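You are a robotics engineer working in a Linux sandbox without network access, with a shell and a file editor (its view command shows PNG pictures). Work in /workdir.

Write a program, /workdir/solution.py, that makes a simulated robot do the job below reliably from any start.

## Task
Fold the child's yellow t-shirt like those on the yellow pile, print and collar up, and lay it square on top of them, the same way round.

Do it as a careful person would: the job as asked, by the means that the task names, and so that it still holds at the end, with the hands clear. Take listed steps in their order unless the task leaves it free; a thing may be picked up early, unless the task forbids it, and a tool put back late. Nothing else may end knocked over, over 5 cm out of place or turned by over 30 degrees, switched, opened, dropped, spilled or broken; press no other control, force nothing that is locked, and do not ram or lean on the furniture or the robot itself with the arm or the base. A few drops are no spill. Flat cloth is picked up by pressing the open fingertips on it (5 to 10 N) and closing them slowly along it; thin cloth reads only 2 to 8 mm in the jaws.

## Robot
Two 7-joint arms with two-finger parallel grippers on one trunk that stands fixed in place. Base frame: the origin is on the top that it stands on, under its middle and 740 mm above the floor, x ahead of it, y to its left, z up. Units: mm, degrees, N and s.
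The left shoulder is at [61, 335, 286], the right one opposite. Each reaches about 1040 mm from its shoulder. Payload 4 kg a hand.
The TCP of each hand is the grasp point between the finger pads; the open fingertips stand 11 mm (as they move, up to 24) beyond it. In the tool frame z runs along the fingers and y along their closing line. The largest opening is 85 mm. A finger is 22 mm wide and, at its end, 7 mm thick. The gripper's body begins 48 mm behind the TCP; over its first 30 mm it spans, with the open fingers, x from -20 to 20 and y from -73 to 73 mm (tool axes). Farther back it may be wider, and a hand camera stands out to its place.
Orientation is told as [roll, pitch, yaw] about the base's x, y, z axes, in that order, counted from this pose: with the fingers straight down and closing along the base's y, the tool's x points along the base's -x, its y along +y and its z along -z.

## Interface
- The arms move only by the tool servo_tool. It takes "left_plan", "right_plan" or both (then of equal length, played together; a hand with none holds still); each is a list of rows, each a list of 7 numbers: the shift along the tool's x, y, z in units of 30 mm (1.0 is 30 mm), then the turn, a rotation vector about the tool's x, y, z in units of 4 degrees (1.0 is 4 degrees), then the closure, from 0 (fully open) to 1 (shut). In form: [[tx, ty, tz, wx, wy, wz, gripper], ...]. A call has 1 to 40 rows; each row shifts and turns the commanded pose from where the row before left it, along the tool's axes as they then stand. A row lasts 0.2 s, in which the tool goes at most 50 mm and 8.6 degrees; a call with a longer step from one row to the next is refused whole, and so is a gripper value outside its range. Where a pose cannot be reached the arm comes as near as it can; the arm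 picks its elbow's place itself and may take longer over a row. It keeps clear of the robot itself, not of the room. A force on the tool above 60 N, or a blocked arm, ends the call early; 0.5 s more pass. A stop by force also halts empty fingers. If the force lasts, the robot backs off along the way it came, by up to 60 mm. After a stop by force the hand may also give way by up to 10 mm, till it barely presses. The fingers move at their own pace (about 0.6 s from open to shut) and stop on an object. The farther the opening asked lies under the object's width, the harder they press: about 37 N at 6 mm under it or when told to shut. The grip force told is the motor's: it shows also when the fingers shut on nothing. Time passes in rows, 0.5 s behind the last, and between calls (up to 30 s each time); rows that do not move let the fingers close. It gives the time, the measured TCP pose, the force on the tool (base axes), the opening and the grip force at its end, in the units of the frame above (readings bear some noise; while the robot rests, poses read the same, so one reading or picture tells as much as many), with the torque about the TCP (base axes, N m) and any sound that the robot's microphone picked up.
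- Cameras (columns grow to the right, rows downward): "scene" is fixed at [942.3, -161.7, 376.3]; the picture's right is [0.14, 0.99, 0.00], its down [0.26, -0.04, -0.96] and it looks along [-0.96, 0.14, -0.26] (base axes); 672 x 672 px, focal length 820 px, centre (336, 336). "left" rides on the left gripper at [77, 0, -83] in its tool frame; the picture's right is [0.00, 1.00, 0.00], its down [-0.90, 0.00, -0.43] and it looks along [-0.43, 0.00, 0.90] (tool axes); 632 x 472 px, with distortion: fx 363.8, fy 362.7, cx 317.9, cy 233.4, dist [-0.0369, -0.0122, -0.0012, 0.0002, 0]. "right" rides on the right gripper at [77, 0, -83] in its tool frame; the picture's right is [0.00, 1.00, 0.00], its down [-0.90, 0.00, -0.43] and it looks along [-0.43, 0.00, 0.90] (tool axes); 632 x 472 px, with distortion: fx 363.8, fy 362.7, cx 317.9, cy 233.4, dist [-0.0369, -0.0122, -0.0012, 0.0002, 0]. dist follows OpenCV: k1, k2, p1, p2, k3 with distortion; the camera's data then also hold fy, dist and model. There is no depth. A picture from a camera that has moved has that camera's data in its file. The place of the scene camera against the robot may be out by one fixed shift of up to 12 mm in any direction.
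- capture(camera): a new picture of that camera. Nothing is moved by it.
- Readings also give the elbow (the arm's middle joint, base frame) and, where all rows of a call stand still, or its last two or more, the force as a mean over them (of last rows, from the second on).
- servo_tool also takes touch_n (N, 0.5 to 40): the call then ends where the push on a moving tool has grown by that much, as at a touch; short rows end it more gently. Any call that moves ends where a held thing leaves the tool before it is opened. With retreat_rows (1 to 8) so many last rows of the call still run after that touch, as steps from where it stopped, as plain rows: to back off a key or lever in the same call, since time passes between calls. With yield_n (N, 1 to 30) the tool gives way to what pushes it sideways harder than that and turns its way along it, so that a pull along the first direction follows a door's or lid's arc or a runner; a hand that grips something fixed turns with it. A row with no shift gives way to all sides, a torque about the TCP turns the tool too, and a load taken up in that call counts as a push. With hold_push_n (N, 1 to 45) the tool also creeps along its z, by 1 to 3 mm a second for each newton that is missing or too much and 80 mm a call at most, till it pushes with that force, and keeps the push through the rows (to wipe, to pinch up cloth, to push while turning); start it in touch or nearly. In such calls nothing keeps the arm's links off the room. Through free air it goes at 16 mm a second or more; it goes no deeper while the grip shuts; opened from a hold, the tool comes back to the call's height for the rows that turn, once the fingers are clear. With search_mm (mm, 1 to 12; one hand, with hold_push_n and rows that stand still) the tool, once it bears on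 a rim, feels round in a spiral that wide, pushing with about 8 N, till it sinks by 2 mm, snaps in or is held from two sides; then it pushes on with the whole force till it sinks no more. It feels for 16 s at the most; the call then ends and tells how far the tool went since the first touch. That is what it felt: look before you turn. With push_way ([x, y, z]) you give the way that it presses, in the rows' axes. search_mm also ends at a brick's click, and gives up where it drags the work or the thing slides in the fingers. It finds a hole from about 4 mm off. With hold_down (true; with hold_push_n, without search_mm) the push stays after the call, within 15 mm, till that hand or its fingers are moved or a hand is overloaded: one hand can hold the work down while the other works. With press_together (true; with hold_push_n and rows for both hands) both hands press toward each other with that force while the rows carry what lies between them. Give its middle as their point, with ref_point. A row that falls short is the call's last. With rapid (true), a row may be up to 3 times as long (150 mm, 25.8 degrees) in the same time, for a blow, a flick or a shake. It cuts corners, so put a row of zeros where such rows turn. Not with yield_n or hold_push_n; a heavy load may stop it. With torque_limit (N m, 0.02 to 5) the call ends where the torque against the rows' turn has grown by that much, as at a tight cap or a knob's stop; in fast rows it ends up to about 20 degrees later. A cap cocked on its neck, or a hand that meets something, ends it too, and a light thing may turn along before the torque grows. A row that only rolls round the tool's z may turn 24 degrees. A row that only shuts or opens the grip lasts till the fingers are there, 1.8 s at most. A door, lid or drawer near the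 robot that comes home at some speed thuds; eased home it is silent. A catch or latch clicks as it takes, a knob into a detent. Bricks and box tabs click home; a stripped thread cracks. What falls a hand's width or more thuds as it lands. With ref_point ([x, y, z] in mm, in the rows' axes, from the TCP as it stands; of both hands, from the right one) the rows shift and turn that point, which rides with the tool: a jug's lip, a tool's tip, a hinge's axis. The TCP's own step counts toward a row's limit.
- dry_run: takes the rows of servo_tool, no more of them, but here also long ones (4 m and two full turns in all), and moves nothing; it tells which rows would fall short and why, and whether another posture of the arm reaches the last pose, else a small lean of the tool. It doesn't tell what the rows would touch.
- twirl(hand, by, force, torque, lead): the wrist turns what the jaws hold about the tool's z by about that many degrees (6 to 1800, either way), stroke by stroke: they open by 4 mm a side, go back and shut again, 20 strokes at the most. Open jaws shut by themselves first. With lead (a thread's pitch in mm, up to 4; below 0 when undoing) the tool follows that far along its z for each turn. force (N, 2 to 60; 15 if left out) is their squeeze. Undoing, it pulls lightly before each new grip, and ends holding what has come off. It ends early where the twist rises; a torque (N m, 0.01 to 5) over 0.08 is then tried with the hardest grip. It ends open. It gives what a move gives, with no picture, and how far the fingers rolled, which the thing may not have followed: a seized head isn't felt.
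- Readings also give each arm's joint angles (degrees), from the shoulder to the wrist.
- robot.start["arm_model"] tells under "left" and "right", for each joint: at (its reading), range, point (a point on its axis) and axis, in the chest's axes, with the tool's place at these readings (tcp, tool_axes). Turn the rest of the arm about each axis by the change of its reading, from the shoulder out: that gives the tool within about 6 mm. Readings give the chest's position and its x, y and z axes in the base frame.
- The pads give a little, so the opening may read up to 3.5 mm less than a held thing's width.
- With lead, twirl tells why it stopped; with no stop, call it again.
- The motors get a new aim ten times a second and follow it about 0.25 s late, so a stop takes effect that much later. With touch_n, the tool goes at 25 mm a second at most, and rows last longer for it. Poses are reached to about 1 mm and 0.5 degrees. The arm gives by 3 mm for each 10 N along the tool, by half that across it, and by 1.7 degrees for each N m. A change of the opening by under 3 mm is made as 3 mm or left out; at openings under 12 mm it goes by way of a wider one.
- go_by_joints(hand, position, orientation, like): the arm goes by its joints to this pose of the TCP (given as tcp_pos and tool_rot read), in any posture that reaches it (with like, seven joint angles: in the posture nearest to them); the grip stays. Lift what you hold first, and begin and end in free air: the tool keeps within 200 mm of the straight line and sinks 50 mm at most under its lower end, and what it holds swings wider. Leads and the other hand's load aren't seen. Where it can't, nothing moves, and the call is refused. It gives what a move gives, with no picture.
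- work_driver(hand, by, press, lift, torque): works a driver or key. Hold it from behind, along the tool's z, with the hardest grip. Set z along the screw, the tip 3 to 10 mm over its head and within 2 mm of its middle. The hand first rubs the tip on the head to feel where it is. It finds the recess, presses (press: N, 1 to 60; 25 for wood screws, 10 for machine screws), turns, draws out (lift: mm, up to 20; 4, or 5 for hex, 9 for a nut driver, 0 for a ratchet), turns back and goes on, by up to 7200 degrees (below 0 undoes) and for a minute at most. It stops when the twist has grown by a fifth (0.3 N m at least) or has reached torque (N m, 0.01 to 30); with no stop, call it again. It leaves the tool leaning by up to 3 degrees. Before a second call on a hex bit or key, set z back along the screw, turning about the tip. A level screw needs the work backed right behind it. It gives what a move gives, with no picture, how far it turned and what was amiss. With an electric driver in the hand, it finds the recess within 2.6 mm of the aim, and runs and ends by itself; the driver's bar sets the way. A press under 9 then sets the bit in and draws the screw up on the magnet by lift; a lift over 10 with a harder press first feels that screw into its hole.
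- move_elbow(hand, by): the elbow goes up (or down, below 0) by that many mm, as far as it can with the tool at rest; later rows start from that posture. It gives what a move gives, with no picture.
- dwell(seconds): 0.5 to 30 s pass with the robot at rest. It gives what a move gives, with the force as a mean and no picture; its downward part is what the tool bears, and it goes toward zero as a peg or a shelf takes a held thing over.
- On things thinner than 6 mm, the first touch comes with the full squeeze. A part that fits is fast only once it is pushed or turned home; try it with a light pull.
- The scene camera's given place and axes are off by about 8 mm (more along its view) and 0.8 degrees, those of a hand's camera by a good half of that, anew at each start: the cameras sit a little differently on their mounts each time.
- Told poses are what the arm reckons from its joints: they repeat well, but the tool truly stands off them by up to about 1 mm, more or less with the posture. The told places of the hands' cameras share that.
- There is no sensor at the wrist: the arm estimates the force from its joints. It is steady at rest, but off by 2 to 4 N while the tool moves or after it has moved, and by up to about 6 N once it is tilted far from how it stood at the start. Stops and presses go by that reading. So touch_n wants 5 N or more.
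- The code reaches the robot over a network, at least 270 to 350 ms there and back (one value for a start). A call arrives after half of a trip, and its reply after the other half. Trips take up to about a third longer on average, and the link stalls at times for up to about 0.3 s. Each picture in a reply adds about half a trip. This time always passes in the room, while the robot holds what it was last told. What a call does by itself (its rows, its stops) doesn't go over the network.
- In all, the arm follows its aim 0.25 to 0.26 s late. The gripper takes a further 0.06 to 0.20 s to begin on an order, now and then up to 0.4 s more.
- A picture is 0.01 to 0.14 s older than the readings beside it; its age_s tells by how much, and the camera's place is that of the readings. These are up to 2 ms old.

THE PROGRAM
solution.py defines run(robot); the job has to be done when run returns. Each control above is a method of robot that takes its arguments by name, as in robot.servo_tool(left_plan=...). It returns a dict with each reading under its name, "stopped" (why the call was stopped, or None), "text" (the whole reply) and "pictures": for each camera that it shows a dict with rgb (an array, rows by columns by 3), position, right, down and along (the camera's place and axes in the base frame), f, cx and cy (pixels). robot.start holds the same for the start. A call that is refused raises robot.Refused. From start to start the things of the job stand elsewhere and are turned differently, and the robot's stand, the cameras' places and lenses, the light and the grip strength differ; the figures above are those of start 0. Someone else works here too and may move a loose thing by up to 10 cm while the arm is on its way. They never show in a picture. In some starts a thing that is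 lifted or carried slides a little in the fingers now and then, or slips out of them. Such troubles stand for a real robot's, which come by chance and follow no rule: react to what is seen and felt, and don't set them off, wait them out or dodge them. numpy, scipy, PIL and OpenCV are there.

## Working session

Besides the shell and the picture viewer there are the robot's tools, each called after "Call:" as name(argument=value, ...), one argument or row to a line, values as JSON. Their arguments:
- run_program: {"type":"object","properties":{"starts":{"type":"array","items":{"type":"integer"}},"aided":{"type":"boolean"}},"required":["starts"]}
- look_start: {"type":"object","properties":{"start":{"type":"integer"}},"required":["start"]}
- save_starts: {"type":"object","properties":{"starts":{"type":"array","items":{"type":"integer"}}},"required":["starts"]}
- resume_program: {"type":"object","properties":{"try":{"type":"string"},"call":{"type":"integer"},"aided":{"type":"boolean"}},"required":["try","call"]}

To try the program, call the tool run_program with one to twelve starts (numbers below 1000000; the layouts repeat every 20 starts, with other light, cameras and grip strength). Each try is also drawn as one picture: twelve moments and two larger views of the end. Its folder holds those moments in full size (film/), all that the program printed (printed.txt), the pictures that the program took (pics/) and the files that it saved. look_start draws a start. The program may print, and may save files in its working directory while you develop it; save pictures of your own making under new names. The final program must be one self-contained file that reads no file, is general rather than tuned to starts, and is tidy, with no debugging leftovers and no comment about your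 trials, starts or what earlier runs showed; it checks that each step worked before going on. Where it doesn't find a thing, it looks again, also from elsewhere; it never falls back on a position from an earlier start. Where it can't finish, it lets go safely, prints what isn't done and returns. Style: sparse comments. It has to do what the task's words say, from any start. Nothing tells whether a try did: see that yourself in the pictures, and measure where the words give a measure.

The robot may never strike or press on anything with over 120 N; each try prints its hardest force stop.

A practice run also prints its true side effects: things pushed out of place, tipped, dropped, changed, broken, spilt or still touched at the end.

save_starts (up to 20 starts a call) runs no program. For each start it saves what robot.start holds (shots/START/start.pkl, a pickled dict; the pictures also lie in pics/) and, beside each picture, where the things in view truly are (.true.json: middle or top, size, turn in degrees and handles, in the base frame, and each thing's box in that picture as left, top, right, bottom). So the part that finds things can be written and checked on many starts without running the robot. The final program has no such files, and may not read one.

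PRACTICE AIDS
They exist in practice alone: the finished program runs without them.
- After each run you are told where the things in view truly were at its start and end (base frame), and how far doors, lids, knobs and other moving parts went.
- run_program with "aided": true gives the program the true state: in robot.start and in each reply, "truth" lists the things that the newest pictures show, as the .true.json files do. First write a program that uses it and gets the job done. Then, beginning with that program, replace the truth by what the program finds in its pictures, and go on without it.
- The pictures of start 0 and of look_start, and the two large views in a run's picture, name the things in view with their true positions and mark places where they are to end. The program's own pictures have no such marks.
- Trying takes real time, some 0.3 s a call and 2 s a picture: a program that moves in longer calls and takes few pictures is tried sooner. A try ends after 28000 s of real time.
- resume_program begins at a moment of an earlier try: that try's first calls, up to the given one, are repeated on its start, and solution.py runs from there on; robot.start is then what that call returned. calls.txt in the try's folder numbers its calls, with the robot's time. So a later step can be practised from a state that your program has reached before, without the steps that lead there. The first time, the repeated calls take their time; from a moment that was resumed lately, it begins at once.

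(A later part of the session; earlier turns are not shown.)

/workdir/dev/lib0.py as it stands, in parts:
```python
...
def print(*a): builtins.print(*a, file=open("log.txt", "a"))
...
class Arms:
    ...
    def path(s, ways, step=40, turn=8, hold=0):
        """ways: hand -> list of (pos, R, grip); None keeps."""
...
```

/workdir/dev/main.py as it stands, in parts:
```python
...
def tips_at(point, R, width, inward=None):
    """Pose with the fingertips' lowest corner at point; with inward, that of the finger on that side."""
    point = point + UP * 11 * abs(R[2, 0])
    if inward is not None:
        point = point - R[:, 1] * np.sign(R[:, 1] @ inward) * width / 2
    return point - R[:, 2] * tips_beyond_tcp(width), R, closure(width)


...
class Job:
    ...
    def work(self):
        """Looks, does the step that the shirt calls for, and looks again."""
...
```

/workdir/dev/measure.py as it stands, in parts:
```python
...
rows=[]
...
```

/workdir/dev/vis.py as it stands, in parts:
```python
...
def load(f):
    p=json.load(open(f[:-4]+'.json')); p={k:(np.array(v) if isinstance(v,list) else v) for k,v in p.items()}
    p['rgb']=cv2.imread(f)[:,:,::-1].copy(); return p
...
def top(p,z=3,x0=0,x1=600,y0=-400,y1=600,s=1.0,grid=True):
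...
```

```bash
cd /workdir && cat dev/stages.py; cat dev/vis.py; cat dev/seen.py; cat dev/measure.py; cat runs/021_start832017/printed.txt; nproc
```

```text
import sys,re,ast,numpy as np
# hem centre against neck, across the line from the middle to their mean; hem corner gap; hem corners' lag behind the neck
for d in sys.argv[1:]:
    out=[]; L=open(d+'/log.txt').read().splitlines(); yaw=0
    T=[(l.split(' ',2)[1],ast.literal_eval(l.split(' ',2)[2])) for l in L if l.startswith('T ')]
    k=next((i for i,(t,x) in enumerate(T) if t=='half'),0)
    for t,x in T[k:]:
        if t in('down','half'): continue
        c=np.array(x['own_corners']); n=np.array(x['neck']); m=np.array(x['centre']); h=c[:2].mean(0)
        u=(n+h)/2-m; u/=np.linalg.norm(u); v=c[0]-c[1]; v-=u*(u@v); v/=np.linalg.norm(v)
        out.append(f"{t[:4]} {(h-n)@v:+4.0f} g{np.linalg.norm(c[0]-c[1]):3.0f} l{(n-h)@u:3.0f}"+(f" z{x['top_z']:.0f}" if t=='end' else ''))
    w=re.findall(r' w ([\d.]+)',''.join(l for i,l in enumerate(L) if '[shut]' in L[i-1] or '[shut]' in L[i-2]))
    print(d.split('start')[-1].rjust(4),L[0][:50],' | '.join(out),w[-2:])
import numpy as np, cv2, json
def load(f):
    p=json.load(open(f[:-4]+'.json')); p={k:(np.array(v) if isinstance(v,list) else v) for k,v in p.items()}
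    p['rgb']=cv2.imread(f)[:,:,::-1].copy(); return p
def project(p,P):
    d=np.asarray(P,float)-p['position']; z=d@p['along']; x=d@p['right']/z; y=d@p['down']/z
    k=p.get('dist',np.zeros(5)); r2=np.minimum(x*x+y*y,3); s=1+k[0]*r2+k[1]*r2**2+k[4]*r2**3
    xd=x*s+2*k[2]*x*y+k[3]*(r2+2*x*x); yd=y*s+k[2]*(r2+2*y*y)+2*k[3]*x*y
    u=p['f']*xd+p['cx']; v=p.get('fy',p['f'])*yd+p['cy']
    return np.stack([np.where(z>0,u,-1e4),v],-1)
def top(p,z=3,x0=0,x1=600,y0=-400,y1=600,s=1.0,grid=True):
    X,Y=np.meshgrid(np.arange(x0,x1,1/s),np.arange(y0,y1,1/s),indexing='ij')
    uv=project(p,np.stack([X,Y,np.full_like(X,z)],-1)).astype(np.float32)
    im=cv2.remap(p['rgb'],uv[...,0],uv[...,1],cv2.INTER_LINEAR)
    if grid:
        for x in range(int(np.ceil(x0/50))*50,int(x1),50):
            for y in range(int(np.ceil(y0/50))*50,int(y1),50):
                cv2.drawMarker(im,(int((y-y0)*s),int((x-x0)*s)),(0,0,255),cv2.MARKER_CROSS,5,1)
            cv2.putText(im,str(x),(0,int((x-x0)*s)+4),0,0.35,(255,0,0),1)
        for y in range(int(np.ceil(y0/50))*50,int(y1),50): cv2.putText(im,str(y),(int((y-y0)*s)-10,10),0,0.35,(255,0,0),1)
    return im
import sys,glob; sys.path.insert(0,'/workdir/dev')
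from vis import *
# the straight-down right-hand looks of each try, from the k-th on
out,n=sys.argv[1],int(sys.argv[2]); rows=[]
for arg in sys.argv[3:]:
    d,k=arg.split(':'); ims=[]
    ps=[p for p in map(load,sorted(glob.glob(f'{d}/pics/*_right.png'))[4:]) if p['along'][2]<-0.995 and p['position'][2]>340 and p['right'][1]>0.995]
    for p in ps[int(k):int(k)+n]:
        im=top(p,8,30,600,p['position'][1]-270,p['position'][1]+270,0.5,False)[:285,:270]
        cv2.putText(im,d.split('start')[-1],(2,14),0,0.5,(255,0,0),1); ims.append(im)
    while len(ims)<n: ims.append(np.zeros((285,270,3),np.uint8))
    rows.append(np.hstack(ims))
if len(rows)%2: rows.append(rows[0]*0)
cv2.imwrite(out,np.vstack([np.hstack(rows[i:i+2]) for i in range(0,len(rows),2)])[:,:,::-1],[1,88])
import sys,glob; sys.path.insert(0,'/workdir/dev')
from vis import *
from scipy import ndimage
import main as M
PILE={0:(367,256,-1),1:(305,425,-14),2:(357,339,-2),3:(282,363,13),4:(361,334,8),5:(283,353,10),6:(394,356,-22),7:(416,368,9),8:(419,268,0),9:(359,349,12),10:(304,421,-16),11:(351,400,3),12:(358,305,-5),13:(395,359,-17),14:(410,355,14),15:(363,282,10),16:(379,393,-4),17:(364,332,-4),18:(417,229,7),19:(342,262,9)}
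def rect(p,x,y,yaw,z):
    a,b=np.meshgrid(np.arange(-150,150.),np.arange(-140,140.),indexing='ij')
    c,n=np.cos(np.radians(yaw)),np.sin(np.radians(yaw))
    uv=project(p,np.stack([x+a*c-b*n,y+a*n+b*c,a*0+z],-1)).astype(np.float32)
    return cv2.remap(cv2.GaussianBlur(p['rgb'],(0,0),0.7),uv[...,0],uv[...,1],cv2.INTER_LINEAR),a,b
def printfit(im,a,b):
    cl,pr,_=M.colours(im)
    pr=pr&(np.abs(a-15)<90)&(np.abs(b)<80)&ndimage.binary_erosion(cl,iterations=8)
    P=np.column_stack([a[pr],b[pr]])
    ij=np.array([(i,j) for i in(-1,0,1) for j in(-1,0,1)],float)
    C=np.median(P,0)+ij*42
    for _ in range(10):
        k=np.linalg.norm(P[:,None]-C,axis=2).argmin(1)
        C=np.array([P[k==i].mean(0) for i in range(9)])
    A=np.linalg.lstsq(np.column_stack([ij,np.ones(9)]),C,rcond=None)[0]
    return A[2], np.degrees(np.arctan2(A[0,1],A[0,0])), np.degrees(np.arctan2(-A[1,0],A[1,1])), np.linalg.norm(A[:2],axis=1)
rows=[]
for d in sys.argv[1:]:
    k=int(d.split('start')[-1].split('_')[0].strip('/'))
    x,y,yaw=PILE[k%20]
    ps=sorted(glob.glob(f'{d}/pics/*_left.png'))
    try:
        im,a,b=rect(load(ps[-1]),x,y,yaw,60)
        c,r1,r2,s=printfit(im,a,b)
        c0,q1,q2,s0=printfit(*rect(load(ps[-2]),x,y,yaw,40))
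    except Exception as e:
        print(d,'?',e); continue
    rows.append((k%20,f"{d:22s} L{k%20:2d} pile {x},{y},{yaw:3d}  print at {c[0]-c0[0]:5.1f} {c[1]-c0[1]:5.1f}  axis {r1-q1:5.1f} cross {r2-q2:5.1f}  scale {(s/s0).round(2)}   (model {c0.round(0)} {q1:.1f} {q2:.1f})"))
for r in sorted(rows): print(r[1])
The shirt lies folded on the pile.
2
```

```bash
cd /workdir && python dev/measure.py runs/021_* ; cat > dev/steps.py <<'E'
import sys,glob; sys.path.insert(0,'/workdir/dev')
from vis import *
out,s=sys.argv[1],float(sys.argv[2]); rows=[]
for d in sys.argv[3:]:
    ims=[]
    ps=[p for p in map(load,sorted(glob.glob(f'{d}/pics/*_right.png'))[4:]) if p['along'][2]<-0.995 and p['position'][2]>340 and p['right'][1]>0.995]
    for p in ps[-4:]:
        im=top(p,8,30,620,p['position'][1]-180,p['position'][1]+180,s,False)[:int(590*s),:int(360*s)]
        cv2.putText(im,d.split('start')[-1],(2,14),0,0.5,(255,0,0),1); ims.append(im)
    rows.append(np.hstack(ims))
cv2.imwrite(out,np.vstack(rows)[:,:,::-1],[1,88])
E
python dev/steps.py v/b.jpg 1.0 runs/021_start832017 runs/021_start599011
```

```text
runs/021_start833001   L 1 pile 305,425,-14  print at -13.3   3.1  axis  -3.8 cross  -1.3  scale [1.02 1.06]   (model [31.  1.] 1.2 -0.7)
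runs/021_start944003   L 3 pile 282,363, 13  print at -15.9   1.0  axis  -3.6 cross  -1.3  scale [1.03 1.06]   (model [31.  4.] 1.0 -1.0)
runs/021_start155004   L 4 pile 361,334,  8  print at  -7.7   4.3  axis  -4.5 cross  -2.4  scale [1.03 1.06]   (model [32.  2.] 2.0 0.1)
runs/021_start266005   L 5 pile 283,353, 10  print at -13.3  -4.0  axis  -1.8 cross   0.9  scale [1.03 1.06]   (model [29.  1.] 1.1 -0.8)
runs/021_start377006   L 6 pile 394,356,-22  print at -14.1  -4.9  axis  -0.8 cross   1.2  scale [1.02 1.05]   (model [26.  4.] 2.2 0.3)
runs/021_start611007   L 7 pile 416,368,  9  print at  -8.6  -6.4  axis  -3.2 cross  -1.4  scale [1.02 1.06]   (model [27.  2.] 2.0 0.0)
runs/021_start722027   L 7 pile 416,368,  9  print at -11.9   0.9  axis  -5.9 cross  -4.0  scale [1.03 1.06]   (model [31.  9.] 1.5 -0.5)
runs/021_start488010   L10 pile 304,421,-16  print at  -8.5  -2.3  axis  -2.6 cross  -0.5  scale [1.03 1.06]   (model [32.  5.] 1.4 -0.5)
runs/021_start599011   L11 pile 351,400,  3  print at -11.9 -16.4  axis   4.3 cross   7.0  scale [1.02 1.06]   (model [27. -1.] 1.1 -0.8)
runs/021_start610013   L13 pile 395,359,-17  print at -19.4  -0.1  axis  -3.0 cross  -0.7  scale [1.03 1.06]   (model [26.  7.] 1.5 -0.4)
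runs/021_start721014   L14 pile 410,355, 14  print at -13.9   0.6  axis  -3.1 cross  -0.8  scale [1.03 1.05]   (model [29.  1.] 2.2 0.3)
runs/021_start832017   L17 pile 364,332, -4  print at -18.2   5.9  axis  -3.9 cross  -0.3  scale [1.02 1.06]   (model [29.  6.] 1.4 -0.5)
```

View /workdir/v/b.jpg

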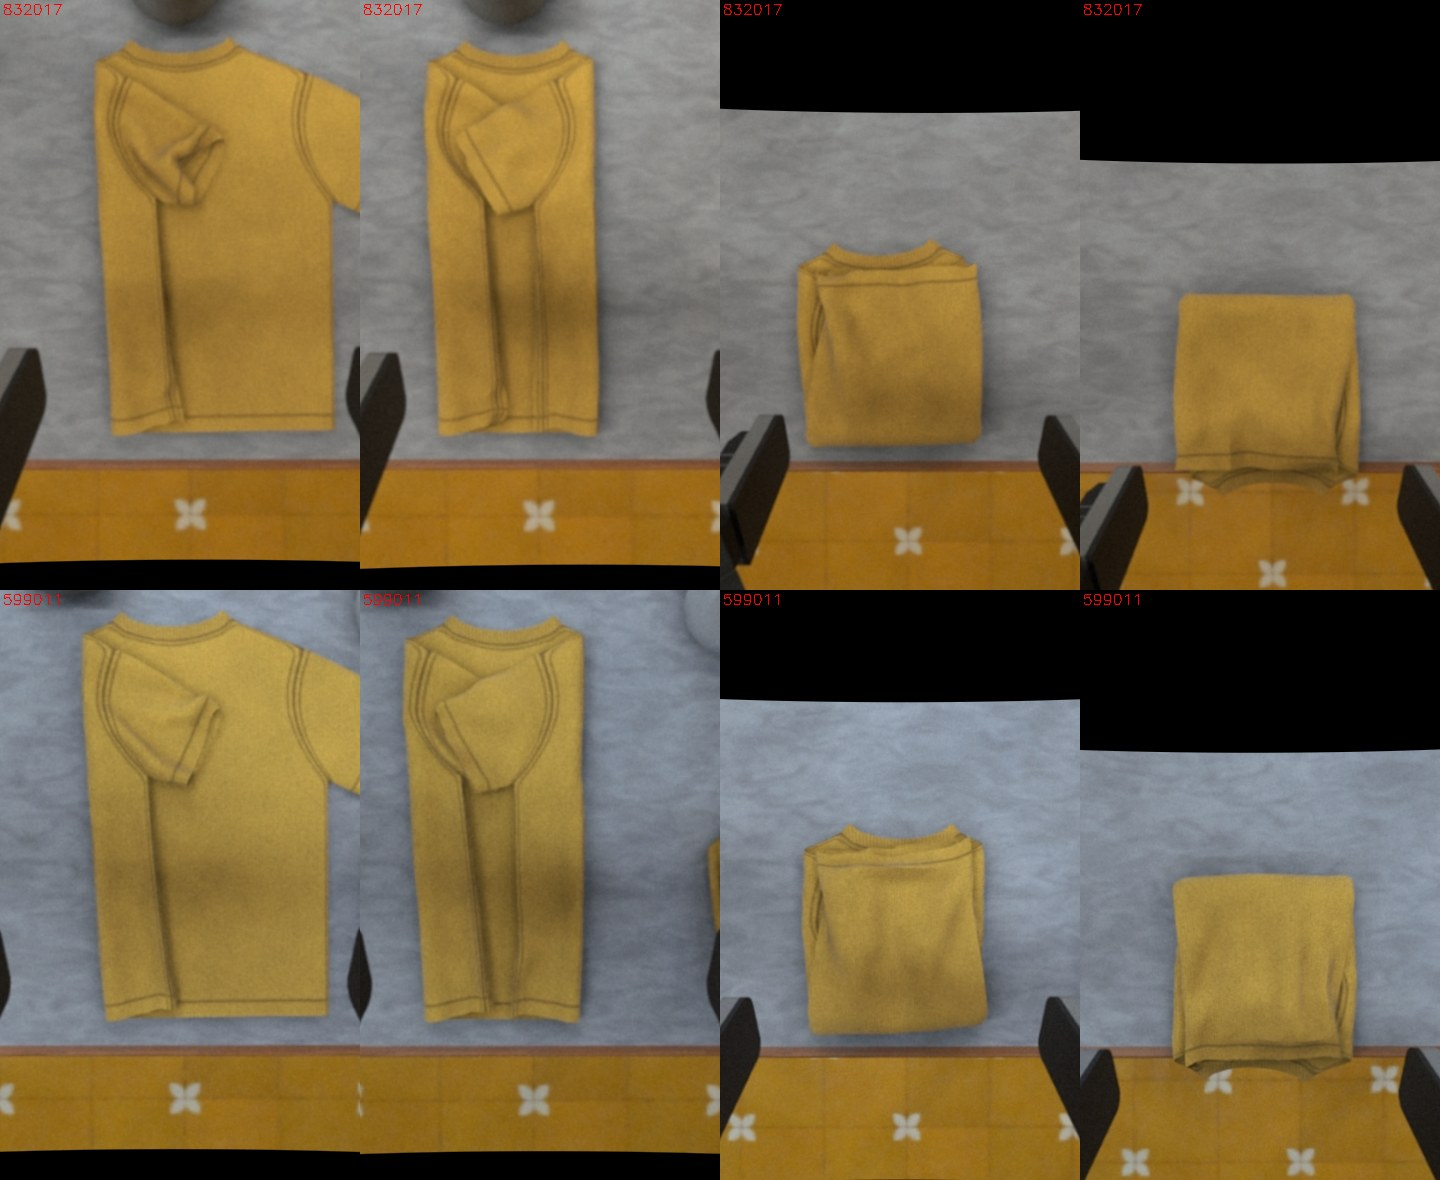

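```bash
cd /workdir && python - <<'E'
import cv2,glob,numpy as np
rows=[]
for k in (832017,599011,610013):
    d=f'runs/021_start{k}'
    fs=sorted(glob.glob(d+'/film/*.png'))[-2:]
    ps=sorted(glob.glob(d+'/pics/*_right.png'))[-1:]
    ims=[cv2.imread(f) for f in fs+ps]
    print([i.shape for i in ims],fs)
    ims=[cv2.resize(i,(int(i.shape[1]*420/i.shape[0]),420)) for i in ims]
    rows.append(np.hstack(ims))
cv2.imwrite('v/b.jpg',np.vstack(rows),[1,88])
E
```

```text
[(400, 640, 3), (400, 640, 3), (472, 632, 3)] ['runs/021_start832017/film/10_181s.png', 'runs/021_start832017/film/11_203s.png']
[(400, 640, 3), (400, 640, 3), (472, 632, 3)] ['runs/021_start599011/film/10_202s.png', 'runs/021_start599011/film/11_224s.png']
[(400, 640, 3), (400, 640, 3), (472, 632, 3)] ['runs/021_start610013/film/10_194s.png', 'runs/021_start610013/film/11_205s.png']
```

View /workdir/v/b.jpg

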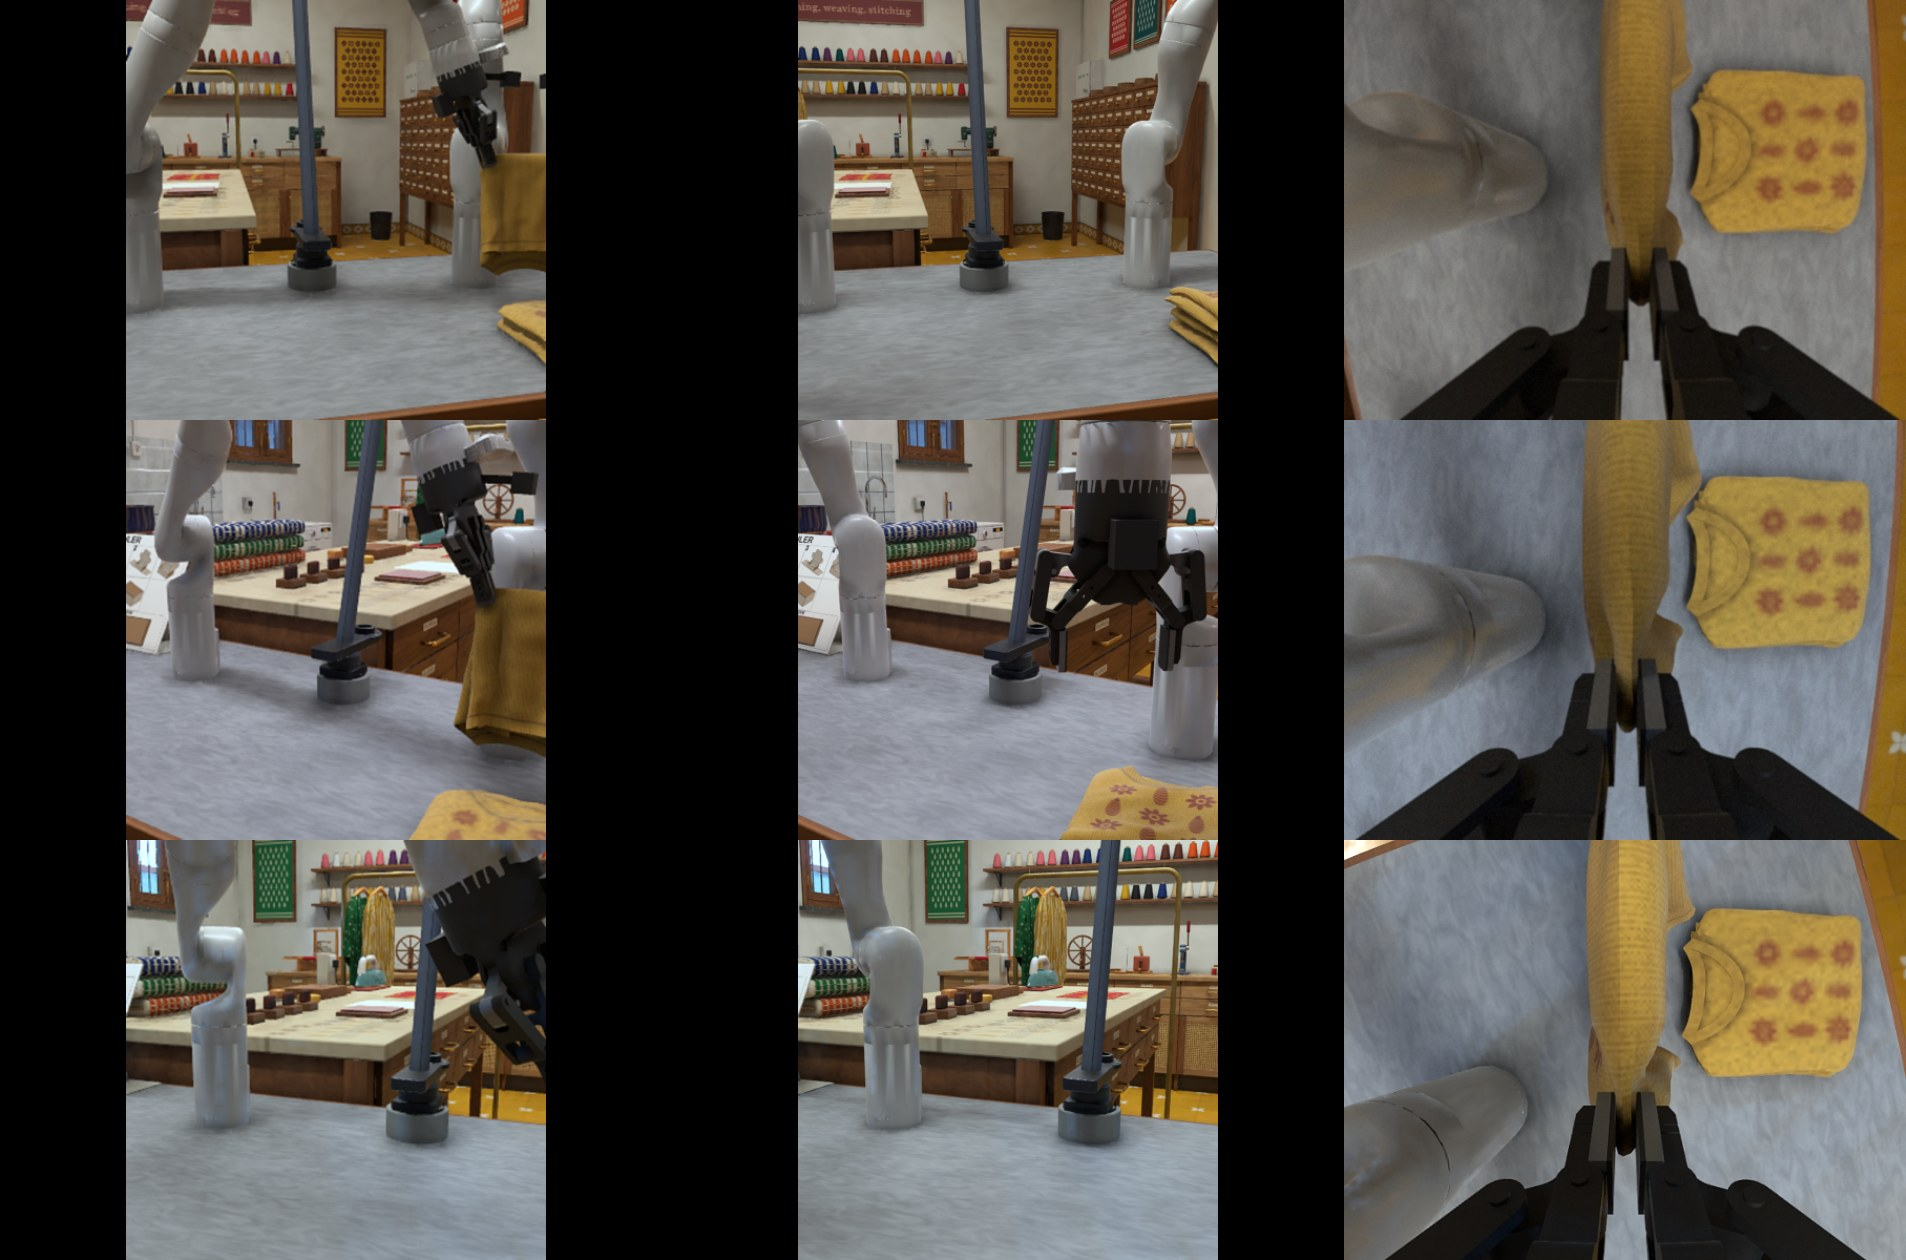

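```bash
cd /workdir && for p in $(ls runs | cut -c1-3 | sort -u); do n=$(ls -d runs/${p}_* | wc -l); t=$(grep -l '^T ' runs/${p}_*/log.txt 2>/dev/null | wc -l); echo $p $n $t; done | tr '\n' ';'; echo; cat dev/hang.py; python dev/ends.py v/a.jpg 12 0.55 runs/016_* runs/017_* runs/019_* runs/020_* runs/021_*
```

```text
002 1 0;003 1 0;004 1 0;005 4 0;006 12 0;007 10 0;008 12 0;009 12 0;010 12 0;011 12 0;012 4 0;013 12 12;014 12 12;015 12 12;016 12 0;017 12 0;018 3 0;019 12 0;020 12 0;021 12 0;
import sys,glob; sys.path.insert(0,'/workdir/dev')
from vis import *
# per try: packet on the table before the lift, hanging (scene), hanging (right hand)
out=sys.argv[1]; cols=int(sys.argv[2]); ims=[]
for d in sys.argv[3:]:
    rs=sorted(glob.glob(f'{d}/pics/*_right.png')); sc=sorted(glob.glob(f'{d}/pics/*_scene.png'))
    p=load(rs[-3]); c=p['position']-p['along']*p['position'][2]/p['along'][2]
    a=top(p,12,290,560,-130,130,1.0,False)
    s=load(sc[-1]); m=load(rs[-1]); 
    P=m['position']*[1,1,0]+[0,0,170]; u,v=project(s,P).astype(int)
    im=cv2.copyMakeBorder(s['rgb'],400,400,400,400,0)[v+400-135:v+400+135,u+400-130:u+400+130]
    row=np.hstack([a,im]); cv2.putText(row,d.split('start')[-1],(2,14),0,0.5,(255,0,0),1); ims.append(row)
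while len(ims)%cols: ims.append(ims[0]*0)
cv2.imwrite(out,np.vstack([np.hstack(ims[i:i+cols]) for i in range(0,len(ims),cols)])[:,:,::-1],[1,90])
```

View /workdir/v/a.jpg

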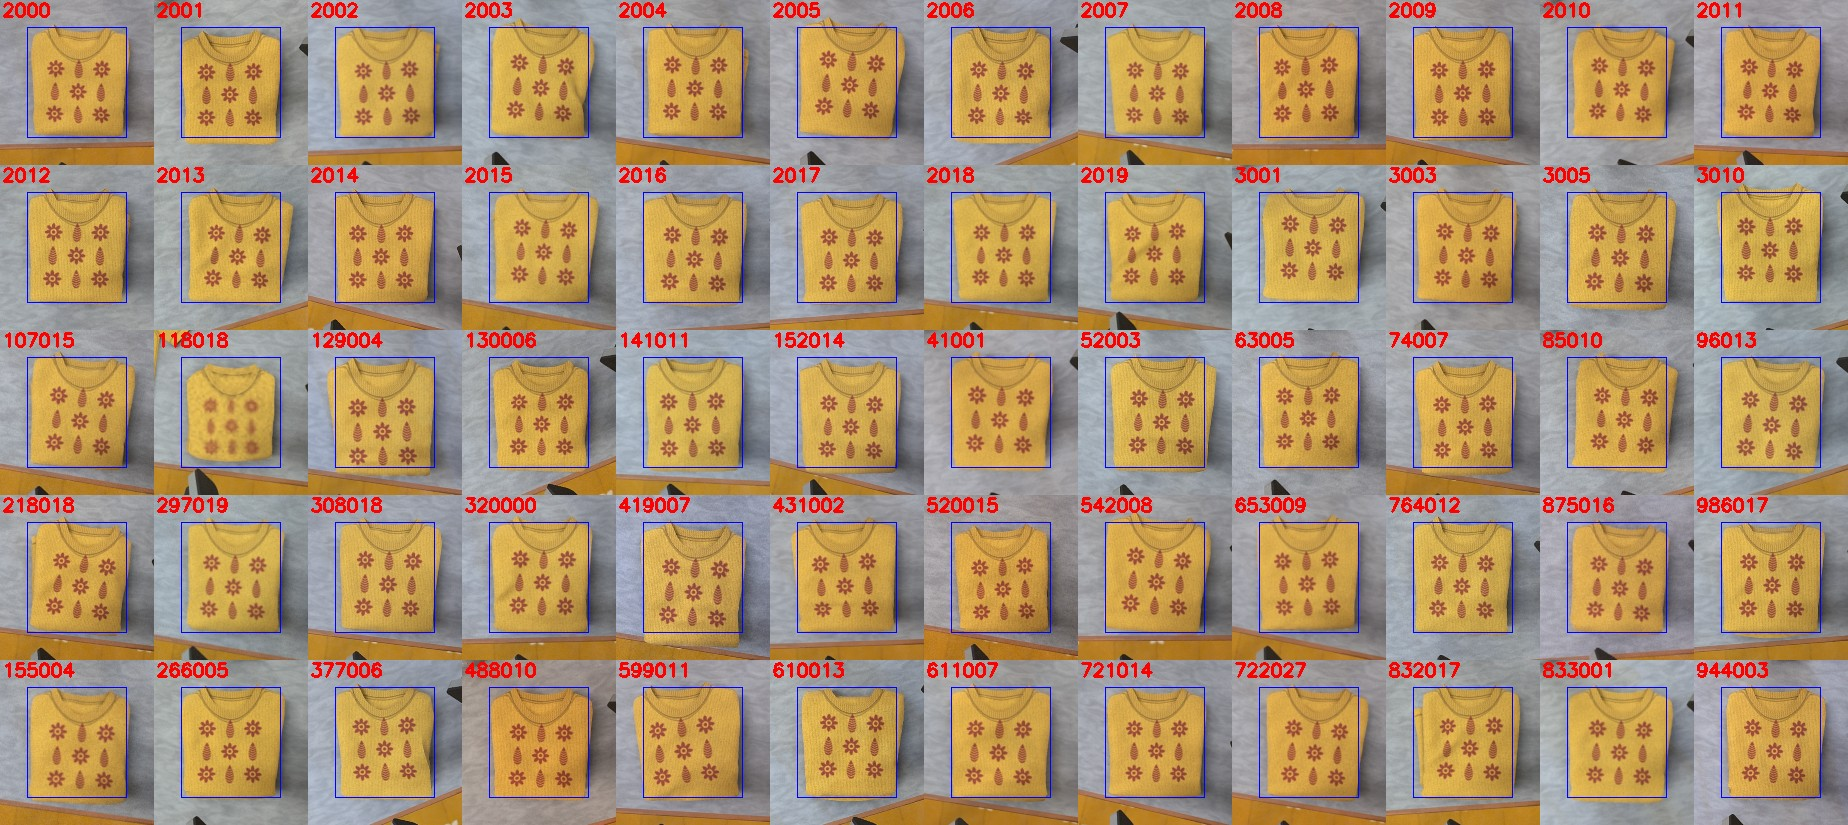

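```bash
cd /workdir && python dev/stages.py runs/015_* 2>&1 | cut -c1-230; grep -m3 '^T ' runs/015_*0/log.txt | cut -c1-500 | head -3; diff dev/main_v3.py runs/015_start2/solution.py | head -80
```

```text
  11 {} seen   +0 g302 l-385 | shut -177 g274 l-340 | carr  +28 g182 l-383 | seen -149 g157 l-350 | shut  -16 g134 l-377 | carr -248 g 41 l-273 | seen  -67 g 26 l-368 | shut  -82 g 27 l-361 | carr  -68 g 26 l-324 | carr   -7 g 56 
  18 {} seen   +0 g302 l-385 | shut -125 g276 l-363 | carr  +44 g182 l-381 | seen -124 g156 l-359 | shut  +34 g131 l-373 | carr -167 g 36 l-331 | seen   -5 g 30 l-374 | shut   +5 g 28 l-362 | carr   -8 g 24 l-320 | carr   +0 g 32 
  21 {'drop': (1, ['left'], 0.35)} seen   -1 g301 l-385 | shut -139 g277 l-355 | carr   +2 g297 l-384 | seen   +9 g298 l-384 | shut -158 g273 l-347 | carr   -2 g185 l-383 | seen -113 g167 l-364 | shut  +51 g143 l-373 | carr -175 g
  22 {'drop': (2, ['left'], 0.7)} seen   +0 g302 l-385 | shut -155 g276 l-350 | carr  -41 g178 l-382 | seen  -68 g174 l-378 | shut  +87 g148 l-372 | carr  +96 g 53 l-362 | seen +182 g 41 l-319 | shut +213 g 41 l-305 | carr +165 g 
  23 {'drop': (4, ['right'], 0.2)} seen   +0 g302 l-385 | shut -155 g273 l-351 | carr   -8 g181 l-385 | seen -150 g156 l-351 | shut  -45 g136 l-379 | carr -205 g 44 l-312 | seen -155 g 41 l-342 | shut -143 g 37 l-342 | carr  -71 g
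  24 {'drop': (4, ['left'], 0.55)} seen   +0 g302 l-385 | shut -190 g271 l-331 | carr   -7 g179 l-385 | seen -118 g158 l-361 | shut   -9 g137 l-380 | carr -198 g 43 l-313 | seen -147 g 41 l-342 | shut -161 g 43 l-330 | carr  -97 g
  25 {'drop': (3, ['left'], 0.7)} seen   +0 g302 l-385 | shut -156 g274 l-349 | carr  +26 g185 l-383 | seen -162 g158 l-342 | shut  -10 g135 l-379 | carr -202 g 42 l-311 | seen  -80 g 42 l-366 | shut  -40 g 34 l-361 | carr +151 g1
  27 {} seen  -11 g301 l-385 | shut -160 g276 l-341 | carr  +45 g179 l-380 | seen  -93 g157 l-374 | shut   -3 g136 l-375 | carr -154 g 35 l-338 | seen  +37 g 34 l-369 | seen  +36 g 34 l-371 | shut  +27 g 31 l-353 | carr   -8 g 31 
  28 {'drop': (2, ['right'], 0.6)} seen   +0 g302 l-385 | shut -182 g272 l-328 | carr  -94 g185 l-366 | seen -173 g172 l-342 | shut  -15 g149 l-378 | carr -285 g 85 l-240 | seen -287 g 86 l-238 | shut -318 g 81 l-180 | carr -165 g
  29 {'drop': (6, ['left'], 0.5)} seen   +0 g302 l-385 | shut -155 g278 l-350 | carr   +3 g177 l-385 | seen -112 g164 l-368 | shut  +10 g141 l-378 | carr -160 g 48 l-337 | seen  -93 g 40 l-360 | shut  -99 g 34 l-354 | carr  -58 g 
   6 {} seen  -19 g302 l-384 | shut -151 g277 l-349 | carr  +21 g183 l-381 | seen -147 g161 l-355 | shut  +23 g139 l-378 | carr -234 g 63 l-294 | seen -104 g 40 l-358 | shut -106 g 43 l-354 | carr -105 g 41 l-291 | carr   +5 g 62 
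   7 {} seen  -11 g301 l-385 | shut -132 g277 l-359 | carr   +5 g178 l-386 | seen  -77 g166 l-379 | shut  +94 g140 l-367 | carr -159 g 45 l-339 | seen   +6 g 26 l-374 | seen   -3 g 25 l-375 | shut  -24 g 23 l-371 | carr  -55 g 22 grep: runs/015_*0/log.txt: No such file or directory
diff: runs/015_start2/solution.py: No such file or directory
```

```bash
cd /workdir && grep -m1 '^T ' runs/015_start11/log.txt; for d in runs/013_* runs/014_* runs/015_*; do python dev/stages.py $d | python -c "
import sys
l=sys.stdin.read().strip(); h=l.split(' seen')[0][:30]; p=l.split(' | ')
print(h.ljust(30),' | '.join(p[-7:]))"; done
```

```text
T seen {'name': 'yellow t-shirt', 'centre': [255.0, 110.0, 2.0], 'corners': [[460.0, 261.0, 2.0], [154.0, 340.0, 3.0], [154.0, -120.0, 3.0], [460.0, -41.0, 3.0]], 'top_z': 8.0, 'own_corners': [[460.0, 261.0, 2.0], [460.0, -41.0, 3.0], [154.0, -120.0, 3.0], [154.0, 340.0, 3.0]], 'lies_open': 1.0, 'neck': [75.0, 110.0, 2.0]}
0 {'taper': 0}                 0 {'taper': 0} seen  -12 g 54 l  0 | spun  -11 g 53 l  2 | seen  -11 g 53 l  2 | shut  -10 g 56 l  2 | hang   -2 g 82 l 19 | laid   -4 g 92 l 16 | end   -3 g 93 l 16 z69 ['7.6', '6.8']
1 {}                           1 {} seen  -10 g 37 l 11 | spun   -6 g 37 l 11 | seen   -5 g 36 l 12 | shut   -6 g 38 l 11 | hang   +5 g 66 l 20 | laid   -3 g 74 l 25 | end   -4 g 75 l 24 z68 ['7.3', '8.4']
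10 {}                          10 {} seen   -1 g 63 l 16 | spun   -0 g 65 l 17 | seen   -0 g 65 l 16 | shut   +0 g 65 l 17 | hang  +11 g 76 l 25 | laid   +0 g 81 l 40 | end   -0 g 81 l 40 z70 ['7.2', '8.5']
11 {'taper': 10}               spun  -25 g 55 l  9 | seen  -26 g 55 l  9 | spun  -25 g 57 l  9 | seen  -24 g 57 l  9 | spun  -24 g 57 l  9 | seen  -25 g 57 l 10 | spun  -23 g 60 l  9 ['2.4', '2.4']
12 {'taper': 10}               12 {'taper': 10} seen  -21 g 60 l 20 | spun  -21 g 59 l 21 | seen  -21 g 59 l 21 | shut  -20 g 58 l 20 | hang  -15 g 62 l 33 | laid  -12 g 60 l 35 | end  -12 g 60 l 35 z72 ['7.2', '7.6']
13 {'taper': 10}               13 {'taper': 10} seen   -1 g 29 l 15 | spun   +0 g 29 l 17 | seen   +0 g 29 l 17 | shut   +0 g 31 l 16 | hang  +10 g 59 l 29 | laid   +7 g 71 l 28 | end   +7 g 71 l 29 z75 ['7.6', '8.1']
14 {}                          14 {} seen   -1 g 56 l  6 | spun   +2 g 52 l  6 | seen   +2 g 51 l  7 | shut   +1 g 53 l  7 | hang   +2 g 78 l 21 | laid   +2 g 86 l 20 | end   +2 g 85 l 21 z70 ['6.8', '8.8']
15 {}                          15 {} seen  -12 g 49 l  8 | spun  -11 g 50 l  9 | seen  -11 g 50 l  9 | shut  -11 g 52 l  9 | hang  -10 g 70 l 22 | laid  -11 g 76 l 22 | end   -7 g 75 l 19 z69 ['6.7', '6.7']
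16 {}                          16 {} seen   -8 g 44 l  3 | spun   -8 g 45 l  4 | seen   -7 g 46 l  4 | shut   -8 g 48 l  4 | hang   -6 g 68 l 17 | laid   -5 g 73 l 19 | end   -5 g 73 l 19 z69 ['6.5', '7.2']
19 {}                          19 {} seen  +12 g 42 l 12 | spun  +13 g 42 l 13 | seen  +13 g 43 l 13 | shut  +14 g 45 l 14 | hang   +3 g 74 l 24 | laid   +4 g 86 l 29 | end   +6 g 86 l 27 z69 ['6.8', '7.1']
2 {'taper': 0}                 seen  -14 g 62 l -6 | shut  -13 g 62 l -6 | seen  -11 g 67 l -7 | shut  -12 g 64 l -7 | hang  -45 g155 l-13 | laid  -36 g150 l-14 | end  -35 g153 l-15 z72 ['6.3', '7.6']
4 {'taper': 10}                4 {'taper': 10} seen  -23 g 46 l 12 | spun  -23 g 46 l 12 | seen  -23 g 46 l 12 | shut  -23 g 46 l 12 | hang   -2 g 56 l 20 | laid   +1 g 60 l 18 | end   +3 g 61 l 17 z69 ['8.1', '6.7']
11 {'nudge': (-12, 0, 0)}      seen  -21 g 52 l 15 | shut  -21 g 52 l 17 | hang   -8 g 65 l 26 | laid  -10 g 66 l 26 | end  -10 g 67 l 26 z69 | nudg  -11 g 66 l 27 | end  -11 g 66 l 29 z71 ['8.0', '6.4']
17 {'nudge': (0, 0, 6)}        seen   -4 g 23 l 15 | shut   -5 g 25 l 15 | hang   +1 g 57 l 19 | laid   -0 g 60 l 19 | end   -0 g 60 l 19 z71 | nudg   +1 g 57 l 19 | end   +1 g 57 l 19 z70 ['8.4', '8.1']
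2 {'nudge': (0, -12, 0)}       seen  -33 g 56 l  5 | shut  -33 g 57 l  5 | hang  -27 g 71 l 13 | laid  -23 g 76 l 14 | end  -23 g 76 l 15 z76 | nudg  -23 g 70 l 14 | end  -24 g 71 l 14 z73 ['7.3', '6.9']
20 {'drop': (1, ['right'], 0.5 20 {'drop': (1, ['right'], 0.5)} seen  -23 g 56 l 25 | spun  -23 g 55 l 24 | seen  -22 g 56 l 24 | shut  -22 g 56 l 23 | hang  -10 g 69 l 33 | laid   -6 g 76 l 30 | end   -6 g 76 l 30 z75 ['8.4', '7.9']
21 {'drop': (1, ['left'], 0.5) 21 {'drop': (1, ['left'], 0.5)} seen   -1 g301 l-385 | shut -170 g276 l-333 | lost -106 g222 l-341 | seen -253 g227 l-172 ['2.4', '1.5']
22 {'drop': (2, ['left'], 0.8) over -229 g 31 l-295 | seen  -25 g 16 l-370 | shut  -43 g 16 l-368 | over  +16 g 15 l-373 | seen  +79 g 16 l-361 | shut  +36 g 16 l-370 | over  +76 g 15 l-368 ['4.3', '84.7']
23 {'drop': (3, ['right'], 0.3 seen  -17 g 29 l  6 | spun -222 g 74 l-35 | seen -223 g 74 l-34 | spun -192 g 75 l-28 | seen -204 g 76 l-26 | seen -204 g 76 l-26 | seen -204 g 76 l-26 ['2.1', '2.1']
24 {'drop': (3, ['left'], 0.65 seen  +53 g 43 l153 | shut  +68 g 42 l147 | seen  +75 g 52 l162 | shut  +95 g 48 l151 | hang  -43 g 84 l197 | laid -104 g124 l184 | end  -93 g115 l182 z71 ['5.6', '2.8']
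25 {'drop': (3, ['left', 'righ seen   -9 g 49 l140 | spun  -13 g 47 l132 | seen   -8 g 52 l131 | shut   -8 g 58 l123 | hang  -12 g 88 l156 | laid  -21 g103 l152 | end  -23 g102 l149 z69 ['8.4', '5.9']
26 {'drop': (4, ['right'], 0.1 seen   -4 g 18 l 12 | shut   -4 g 17 l 11 | seen   -4 g 19 l 12 | shut   -5 g 18 l 12 | hang   -9 g 54 l 44 | laid   -6 g 65 l 44 | end   -5 g 65 l 48 z88 ['4.3', '4.8']
27 {'drop': (4, ['left'], 0.5) seen   +0 g 72 l-16 | shut   -4 g 81 l-18 | seen   -4 g 80 l-17 | shut   -8 g 81 l-15 | hang  -21 g149 l 34 | laid  -14 g154 l 44 | end  -13 g154 l 42 z95 ['7.4', '3.1']
29 {'drop': (5, ['left'], 0.5) 29 {'drop': (5, ['left'], 0.5)} seen   -1 g 27 l 12 | spun   +2 g 29 l 13 | seen   +2 g 29 l 14 | shut   +1 g 30 l 14 | hang  +12 g 55 l 24 | laid  +14 g 64 l 23 | end   +9 g 63 l 22 z76 ['7.7', '6.4']
11 {}                          carr   -7 g 56 l 13 | seen  -13 g 50 l  9 | seen  -13 g 50 l 11 | shut  -11 g 51 l 10 | carr   +3 g 61 l 23 | carr   +2 g 61 l 22 | end   +2 g 61 l 23 z70 ['8.8', '7.6']
18 {}                          carr   +0 g 32 l-10 | seen   -5 g 28 l-16 | seen   -4 g 28 l-15 | shut   -3 g 28 l-16 | carr   -8 g 46 l -0 | carr  -12 g 54 l  2 | end  -12 g 54 l  2 z70 ['7.2', '7.2']
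21 {'drop': (1, ['left'], 0.35 carr   -6 g 51 l 16 | seen  -10 g 42 l 13 | seen   -8 g 40 l 13 | shut   -8 g 42 l 14 | carr   +7 g 76 l 20 | carr   +3 g 81 l 26 | end   +3 g 81 l 26 z69 ['8.8', '7.6']
22 {'drop': (2, ['left'], 0.7) carr   -3 g 42 l 12 | seen   -5 g 34 l  9 | seen   -3 g 37 l  9 | shut   -3 g 38 l 10 | carr   +4 g 52 l 22 | carr   -0 g 61 l 20 | end   -1 g 60 l 20 z72 ['6.4', '7.2']
23 {'drop': (4, ['right'], 0.2 carr   +5 g 58 l 23 | seen   +3 g 49 l 18 | seen   +4 g 48 l 18 | shut   +4 g 49 l 18 | carr  +11 g 60 l 30 | carr   +6 g 68 l 35 | end   +6 g 69 l 35 z71 ['7.2', '8.7']
24 {'drop': (4, ['left'], 0.55 carr   +7 g116 l 69 | seen   +6 g116 l 70 | seen   +9 g116 l 70 | shut   +8 g110 l 67 | carr   +7 g 96 l 70 | carr   +7 g 93 l 61 | end   +8 g 93 l 60 z79 ['6.4', '6.0']
25 {'drop': (3, ['left'], 0.7) carr   -0 g 79 l 25 | seen   -8 g 72 l 18 | seen   -8 g 71 l 19 | shut   -7 g 73 l 18 | carr   +2 g 80 l 28 | carr   +4 g 85 l 35 | end   +5 g 84 l 35 z70 ['8.4', '8.1']
27 {}                          carr  -15 g 60 l 18 | seen  -20 g 57 l 14 | seen  -20 g 57 l 14 | shut  -19 g 58 l 14 | carr   +2 g 65 l 27 | carr   +5 g 69 l 25 | end   +5 g 69 l 23 z68 ['7.4', '6.2']
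28 {'drop': (2, ['right'], 0.6 carr  +17 g101 l 20 | seen  +13 g 98 l 10 | seen  +14 g 95 l 12 | shut  +14 g 96 l 12 | carr  +26 g 94 l 23 | carr  +21 g 95 l 16 | end  +20 g 95 l 16 z73 ['6.7', '6.7']
29 {'drop': (6, ['left'], 0.5) carr   +7 g 32 l 15 | seen   -3 g 26 l 12 | seen   -0 g 29 l 12 | shut   -1 g 29 l 11 | carr   +7 g 47 l 23 | carr   +1 g 59 l 25 | end   +1 g 60 l 24 z69 ['7.7', '6.4']
6 {}                           carr   +5 g 62 l 12 | seen   -1 g 53 l  9 | seen   +2 g 49 l 10 | shut   +6 g 57 l 10 | carr   +2 g 73 l 24 | carr   +3 g 78 l 25 | end   +3 g 79 l 24 z73 ['8.8', '7.1']
7 {}                           carr  -20 g 62 l 21 | seen  -22 g 61 l 22 | seen  -22 g 59 l 20 | shut  -22 g 60 l 20 | carr   -6 g 70 l 33 | carr   -6 g 73 l 34 | end   -8 g 73 l 32 z69 ['6.8', '7.6']
```

```bash
cd /workdir && tail -14 runs/021_start610013/calls.txt; ls runs/021_start610013/pics | grep png | tr '\n' ' '; echo; tail -14 runs/020_start986017/calls.txt;  ls runs/020_start986017/pics | grep png | tr '\n' ' '; ls runs/018*; cat dev/e7.py | head -60; cat shots/13/pics/000_left.true.json | head -c 1500
```

```text
70 168.4 s servo_tool
71 168.7 s capture
72 170.5 s servo_tool
73 171.7 s servo_tool
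74 174.2 s servo_tool
75 183.8 s servo_tool
76 184.1 s capture
77 189.1 s servo_tool
78 192.0 s servo_tool
79 193.6 s servo_tool
80 200.2 s go_by_joints
81 202.0 s servo_tool
82 202.3 s capture
83 205.1 s go_by_joints
000_left.png 000_right.png 000_scene.png 005_right.png 007_right.png 010_right.png 014_left.png 017_left.png 021_right.png 025_right.png 037_right.png 041_right.png 053_right.png 057_right.png 070_right.png 072_right.png 082_right.png 086_left.png 093_right.png 100_right.png 107_left.png 
70 171.8 s servo_tool
71 172.1 s capture
72 173.9 s servo_tool
73 175.2 s servo_tool
74 177.3 s servo_tool
75 185.6 s servo_tool
76 186.0 s capture
77 190.9 s servo_tool
78 193.2 s servo_tool
79 195.4 s servo_tool
80 201.5 s go_by_joints
81 203.7 s servo_tool
82 204.1 s capture
83 207.8 s go_by_joints
000_left.png 000_right.png 000_scene.png 005_right.png 008_right.png 010_right.png 014_left.png 017_left.png 021_right.png 025_right.png 037_right.png 041_right.png 053_right.png 057_right.png 071_right.png 073_right.png 083_right.png 087_left.png 094_right.png 101_right.png 108_left.png runs/018_start0:
calls.txt
film
film.png
log.txt
pics
printed.txt
solution.py

runs/018_start1:
calls.txt
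film
film.png
log.txt
pics
printed.txt
solution.py

runs/018_start2:
calls.txt
film
film.png
log.txt
pics
printed.txt
solution.py

def run(robot):
    import re
    arms = Arms(robot); arms.rest()
    def pose(F, z, pitch):
        pts = {h: F.at(0, 67 * SIDE[h], z) for h in HANDS}
        R = facing(pts, F, pitch)
        return {h: tips_at(pts[h], R[h], 0) for h in HANDS}
    p = pose(Frame([350, 0], 0), 150, -11)
    arms.move({h: [p[h]] for h in HANDS})
    first = True
    yaw = [-25, -15, 0, 15][number() % 4]
    for pitch in (0, 15, 30, 45):
        res = []
        for y in (250, 300, 350, 400, 450, 500):
            ps = [pose(Frame([400, 0], 0), 245, 0), pose(Frame([350, y / 2], yaw / 2), 245, pitch / 2)] + [pose(Frame([x, y], yaw), 245, pitch) for x in range(300, 90, -10)]
            at = dict(arms.aim); rows = {h: [] for h in HANDS}
            for g in ps:
                for h in HANDS:
                    rows[h].append([*(at[h][1].T @ (g[h][0] - at[h][0]) / 30), *(Rotation.from_matrix(at[h][1].T @ g[h][1]).as_rotvec(degrees=True) / 4), 1.0])
                at = g
            r = robot.dry_run(left_plan=rows["left"], right_plan=rows["right"])
            if first: log(r); first = False
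            log(yaw, pitch, y, r["text"][:700].replace("\n", " | "))
{"time_s": 0.0, "things": [{"name": "yellow t-shirt", "centre": [305.0, 10.0, 2.0], "corners": [[510.0, 161.0, 2.0], [204.0, 240.0, 3.0], [204.0, -220.0, 3.0], [510.0, -141.0, 3.0]], "top_z": 8.0, "own_corners": [[510.0, 161.0, 2.0], [510.0, -141.0, 3.0], [204.0, -220.0, 3.0], [204.0, 240.0, 3.0]], "lies_open": 1.0, "neck": [125.0, 10.0, 2.0], "box": [-16, -22, 321, 240]}, {"name": "folded yellow t-shirt", "centre": [395.0, 359.0, 30.0], "size": [180.0, 199.0, 20.0], "yaw": 73.0, "tilt": 0, "foot_top_z": [20.0, 41.0], "box": [370, -3, 613, 244]}, {"name": "folded yellow t-shirt", "centre": [399.0, 352.0, 10.0], "size": [180.0, 199.0, 20.0], "yaw": 71.0, "tilt": 0, "foot_top_z": [0.0, 20.0], "box": [358, 21, 494, 240]}]}
```

```bash
cd /workdir && cat > dev/state.py <<'E'
import sys,glob,json,importlib.util; sys.path.insert(0,'/workdir/dev')
from vis import *
# offline: the numbers that the lay of a recorded try used
d=sys.argv[1]
spec=importlib.util.spec_from_file_location('M',d+'/solution.py'); M=importlib.util.module_from_spec(spec); spec.loader.exec_module(M)
class FakeArms:
    def __init__(s):
        s.files=[f for f in sorted(glob.glob(d+'/pics/*.png')) if not f.split('/')[-1].startswith('000')]; s.robot=s; s.paths=[]
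    def capture(s,camera):
        f=s.files.pop(0); assert camera in f,(camera,f); s.last=f
        return {"pictures":{camera:load(f)}}
    def touch(s,hand,*a): return 40. if hand=='left' else 10.
    def shifted(s,*a): return None
    def carry(s,path,*a,**k): s.paths.append(path)
    def __getattr__(s,n): return lambda *a,**k: None
M.Arms=lambda r: FakeArms()
j=M.Job(None); j.work()
G=j.target; lift=j.arms.paths[-2][-1]
p=load(sorted(glob.glob(d+'/pics/*_right.png'))[-1])
R=lift[1]['right']; tcp=p['position']-R@[77,0,-83]; want=M.tips_at(lift[0]['right'],R,0)[0]
print(dict(G=(*G.origin[:2].round(2).tolist(),round(float(G.yaw),2)),L=round(float(j.packet_length),2),top=round(float(40+tcp[2]-want[2]),1),span=round(float(np.linalg.norm(lift[0]['left']-lift[0]['right'])/2),2)),(tcp-want).round(1))
E
for d in runs/021_start610013 runs/020_start986017 runs/021_start832017 runs/021_start599011 runs/021_start611007 runs/021_start721014; do python dev/state.py $d; done; diff runs/020_start986017/solution.py dev/main.py
```

```text
{'G': (396.76, 359.47, -17.39), 'L': 199.89, 'top': 33.9, 'span': 67.0} [-1.5 -0.9 -6.1]
{'G': (363.9, 333.83, -4.75), 'L': 196.31, 'top': 40.7, 'span': 67.0} [-0.4 -1.4  0.7]
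{'G': (362.18, 332.8, -3.82), 'L': 201.15, 'top': 39.6, 'span': 67.0} [ 1.6 -0.4 -0.4]
{'G': (350.87, 400.58, 2.36), 'L': 197.08, 'top': 37.5, 'span': 67.0} [-1.3  0.4 -2.5]
{'G': (418.05, 369.17, 8.4), 'L': 195.61, 'top': 36.5, 'span': 67.0} [-4.2 -1.  -3.5]
{'G': (411.92, 356.65, 13.22), 'L': 197.57, 'top': 39.9, 'span': 67.0} [-0.7 -1.7 -0.1]
346c346
<         self.picture, self.fix, self.z = picture, fix, z
---
>         self.picture, self.fix, self.z, self.table = picture, fix, z, table
389a390
>         self.uncut = points[:, 0] < view.table[0] + view.table[1] * points[:, 1] - 6
470c471
<             good = np.flatnonzero((distance < limit) & alike)[::4]
---
>             good = np.flatnonzero((distance < limit) & alike & patch.uncut & reference.uncut[nearest])[::4]
689c690
<         chest = self.pile.length + 8
---
>         chest = self.full_length / 2 - 2
```

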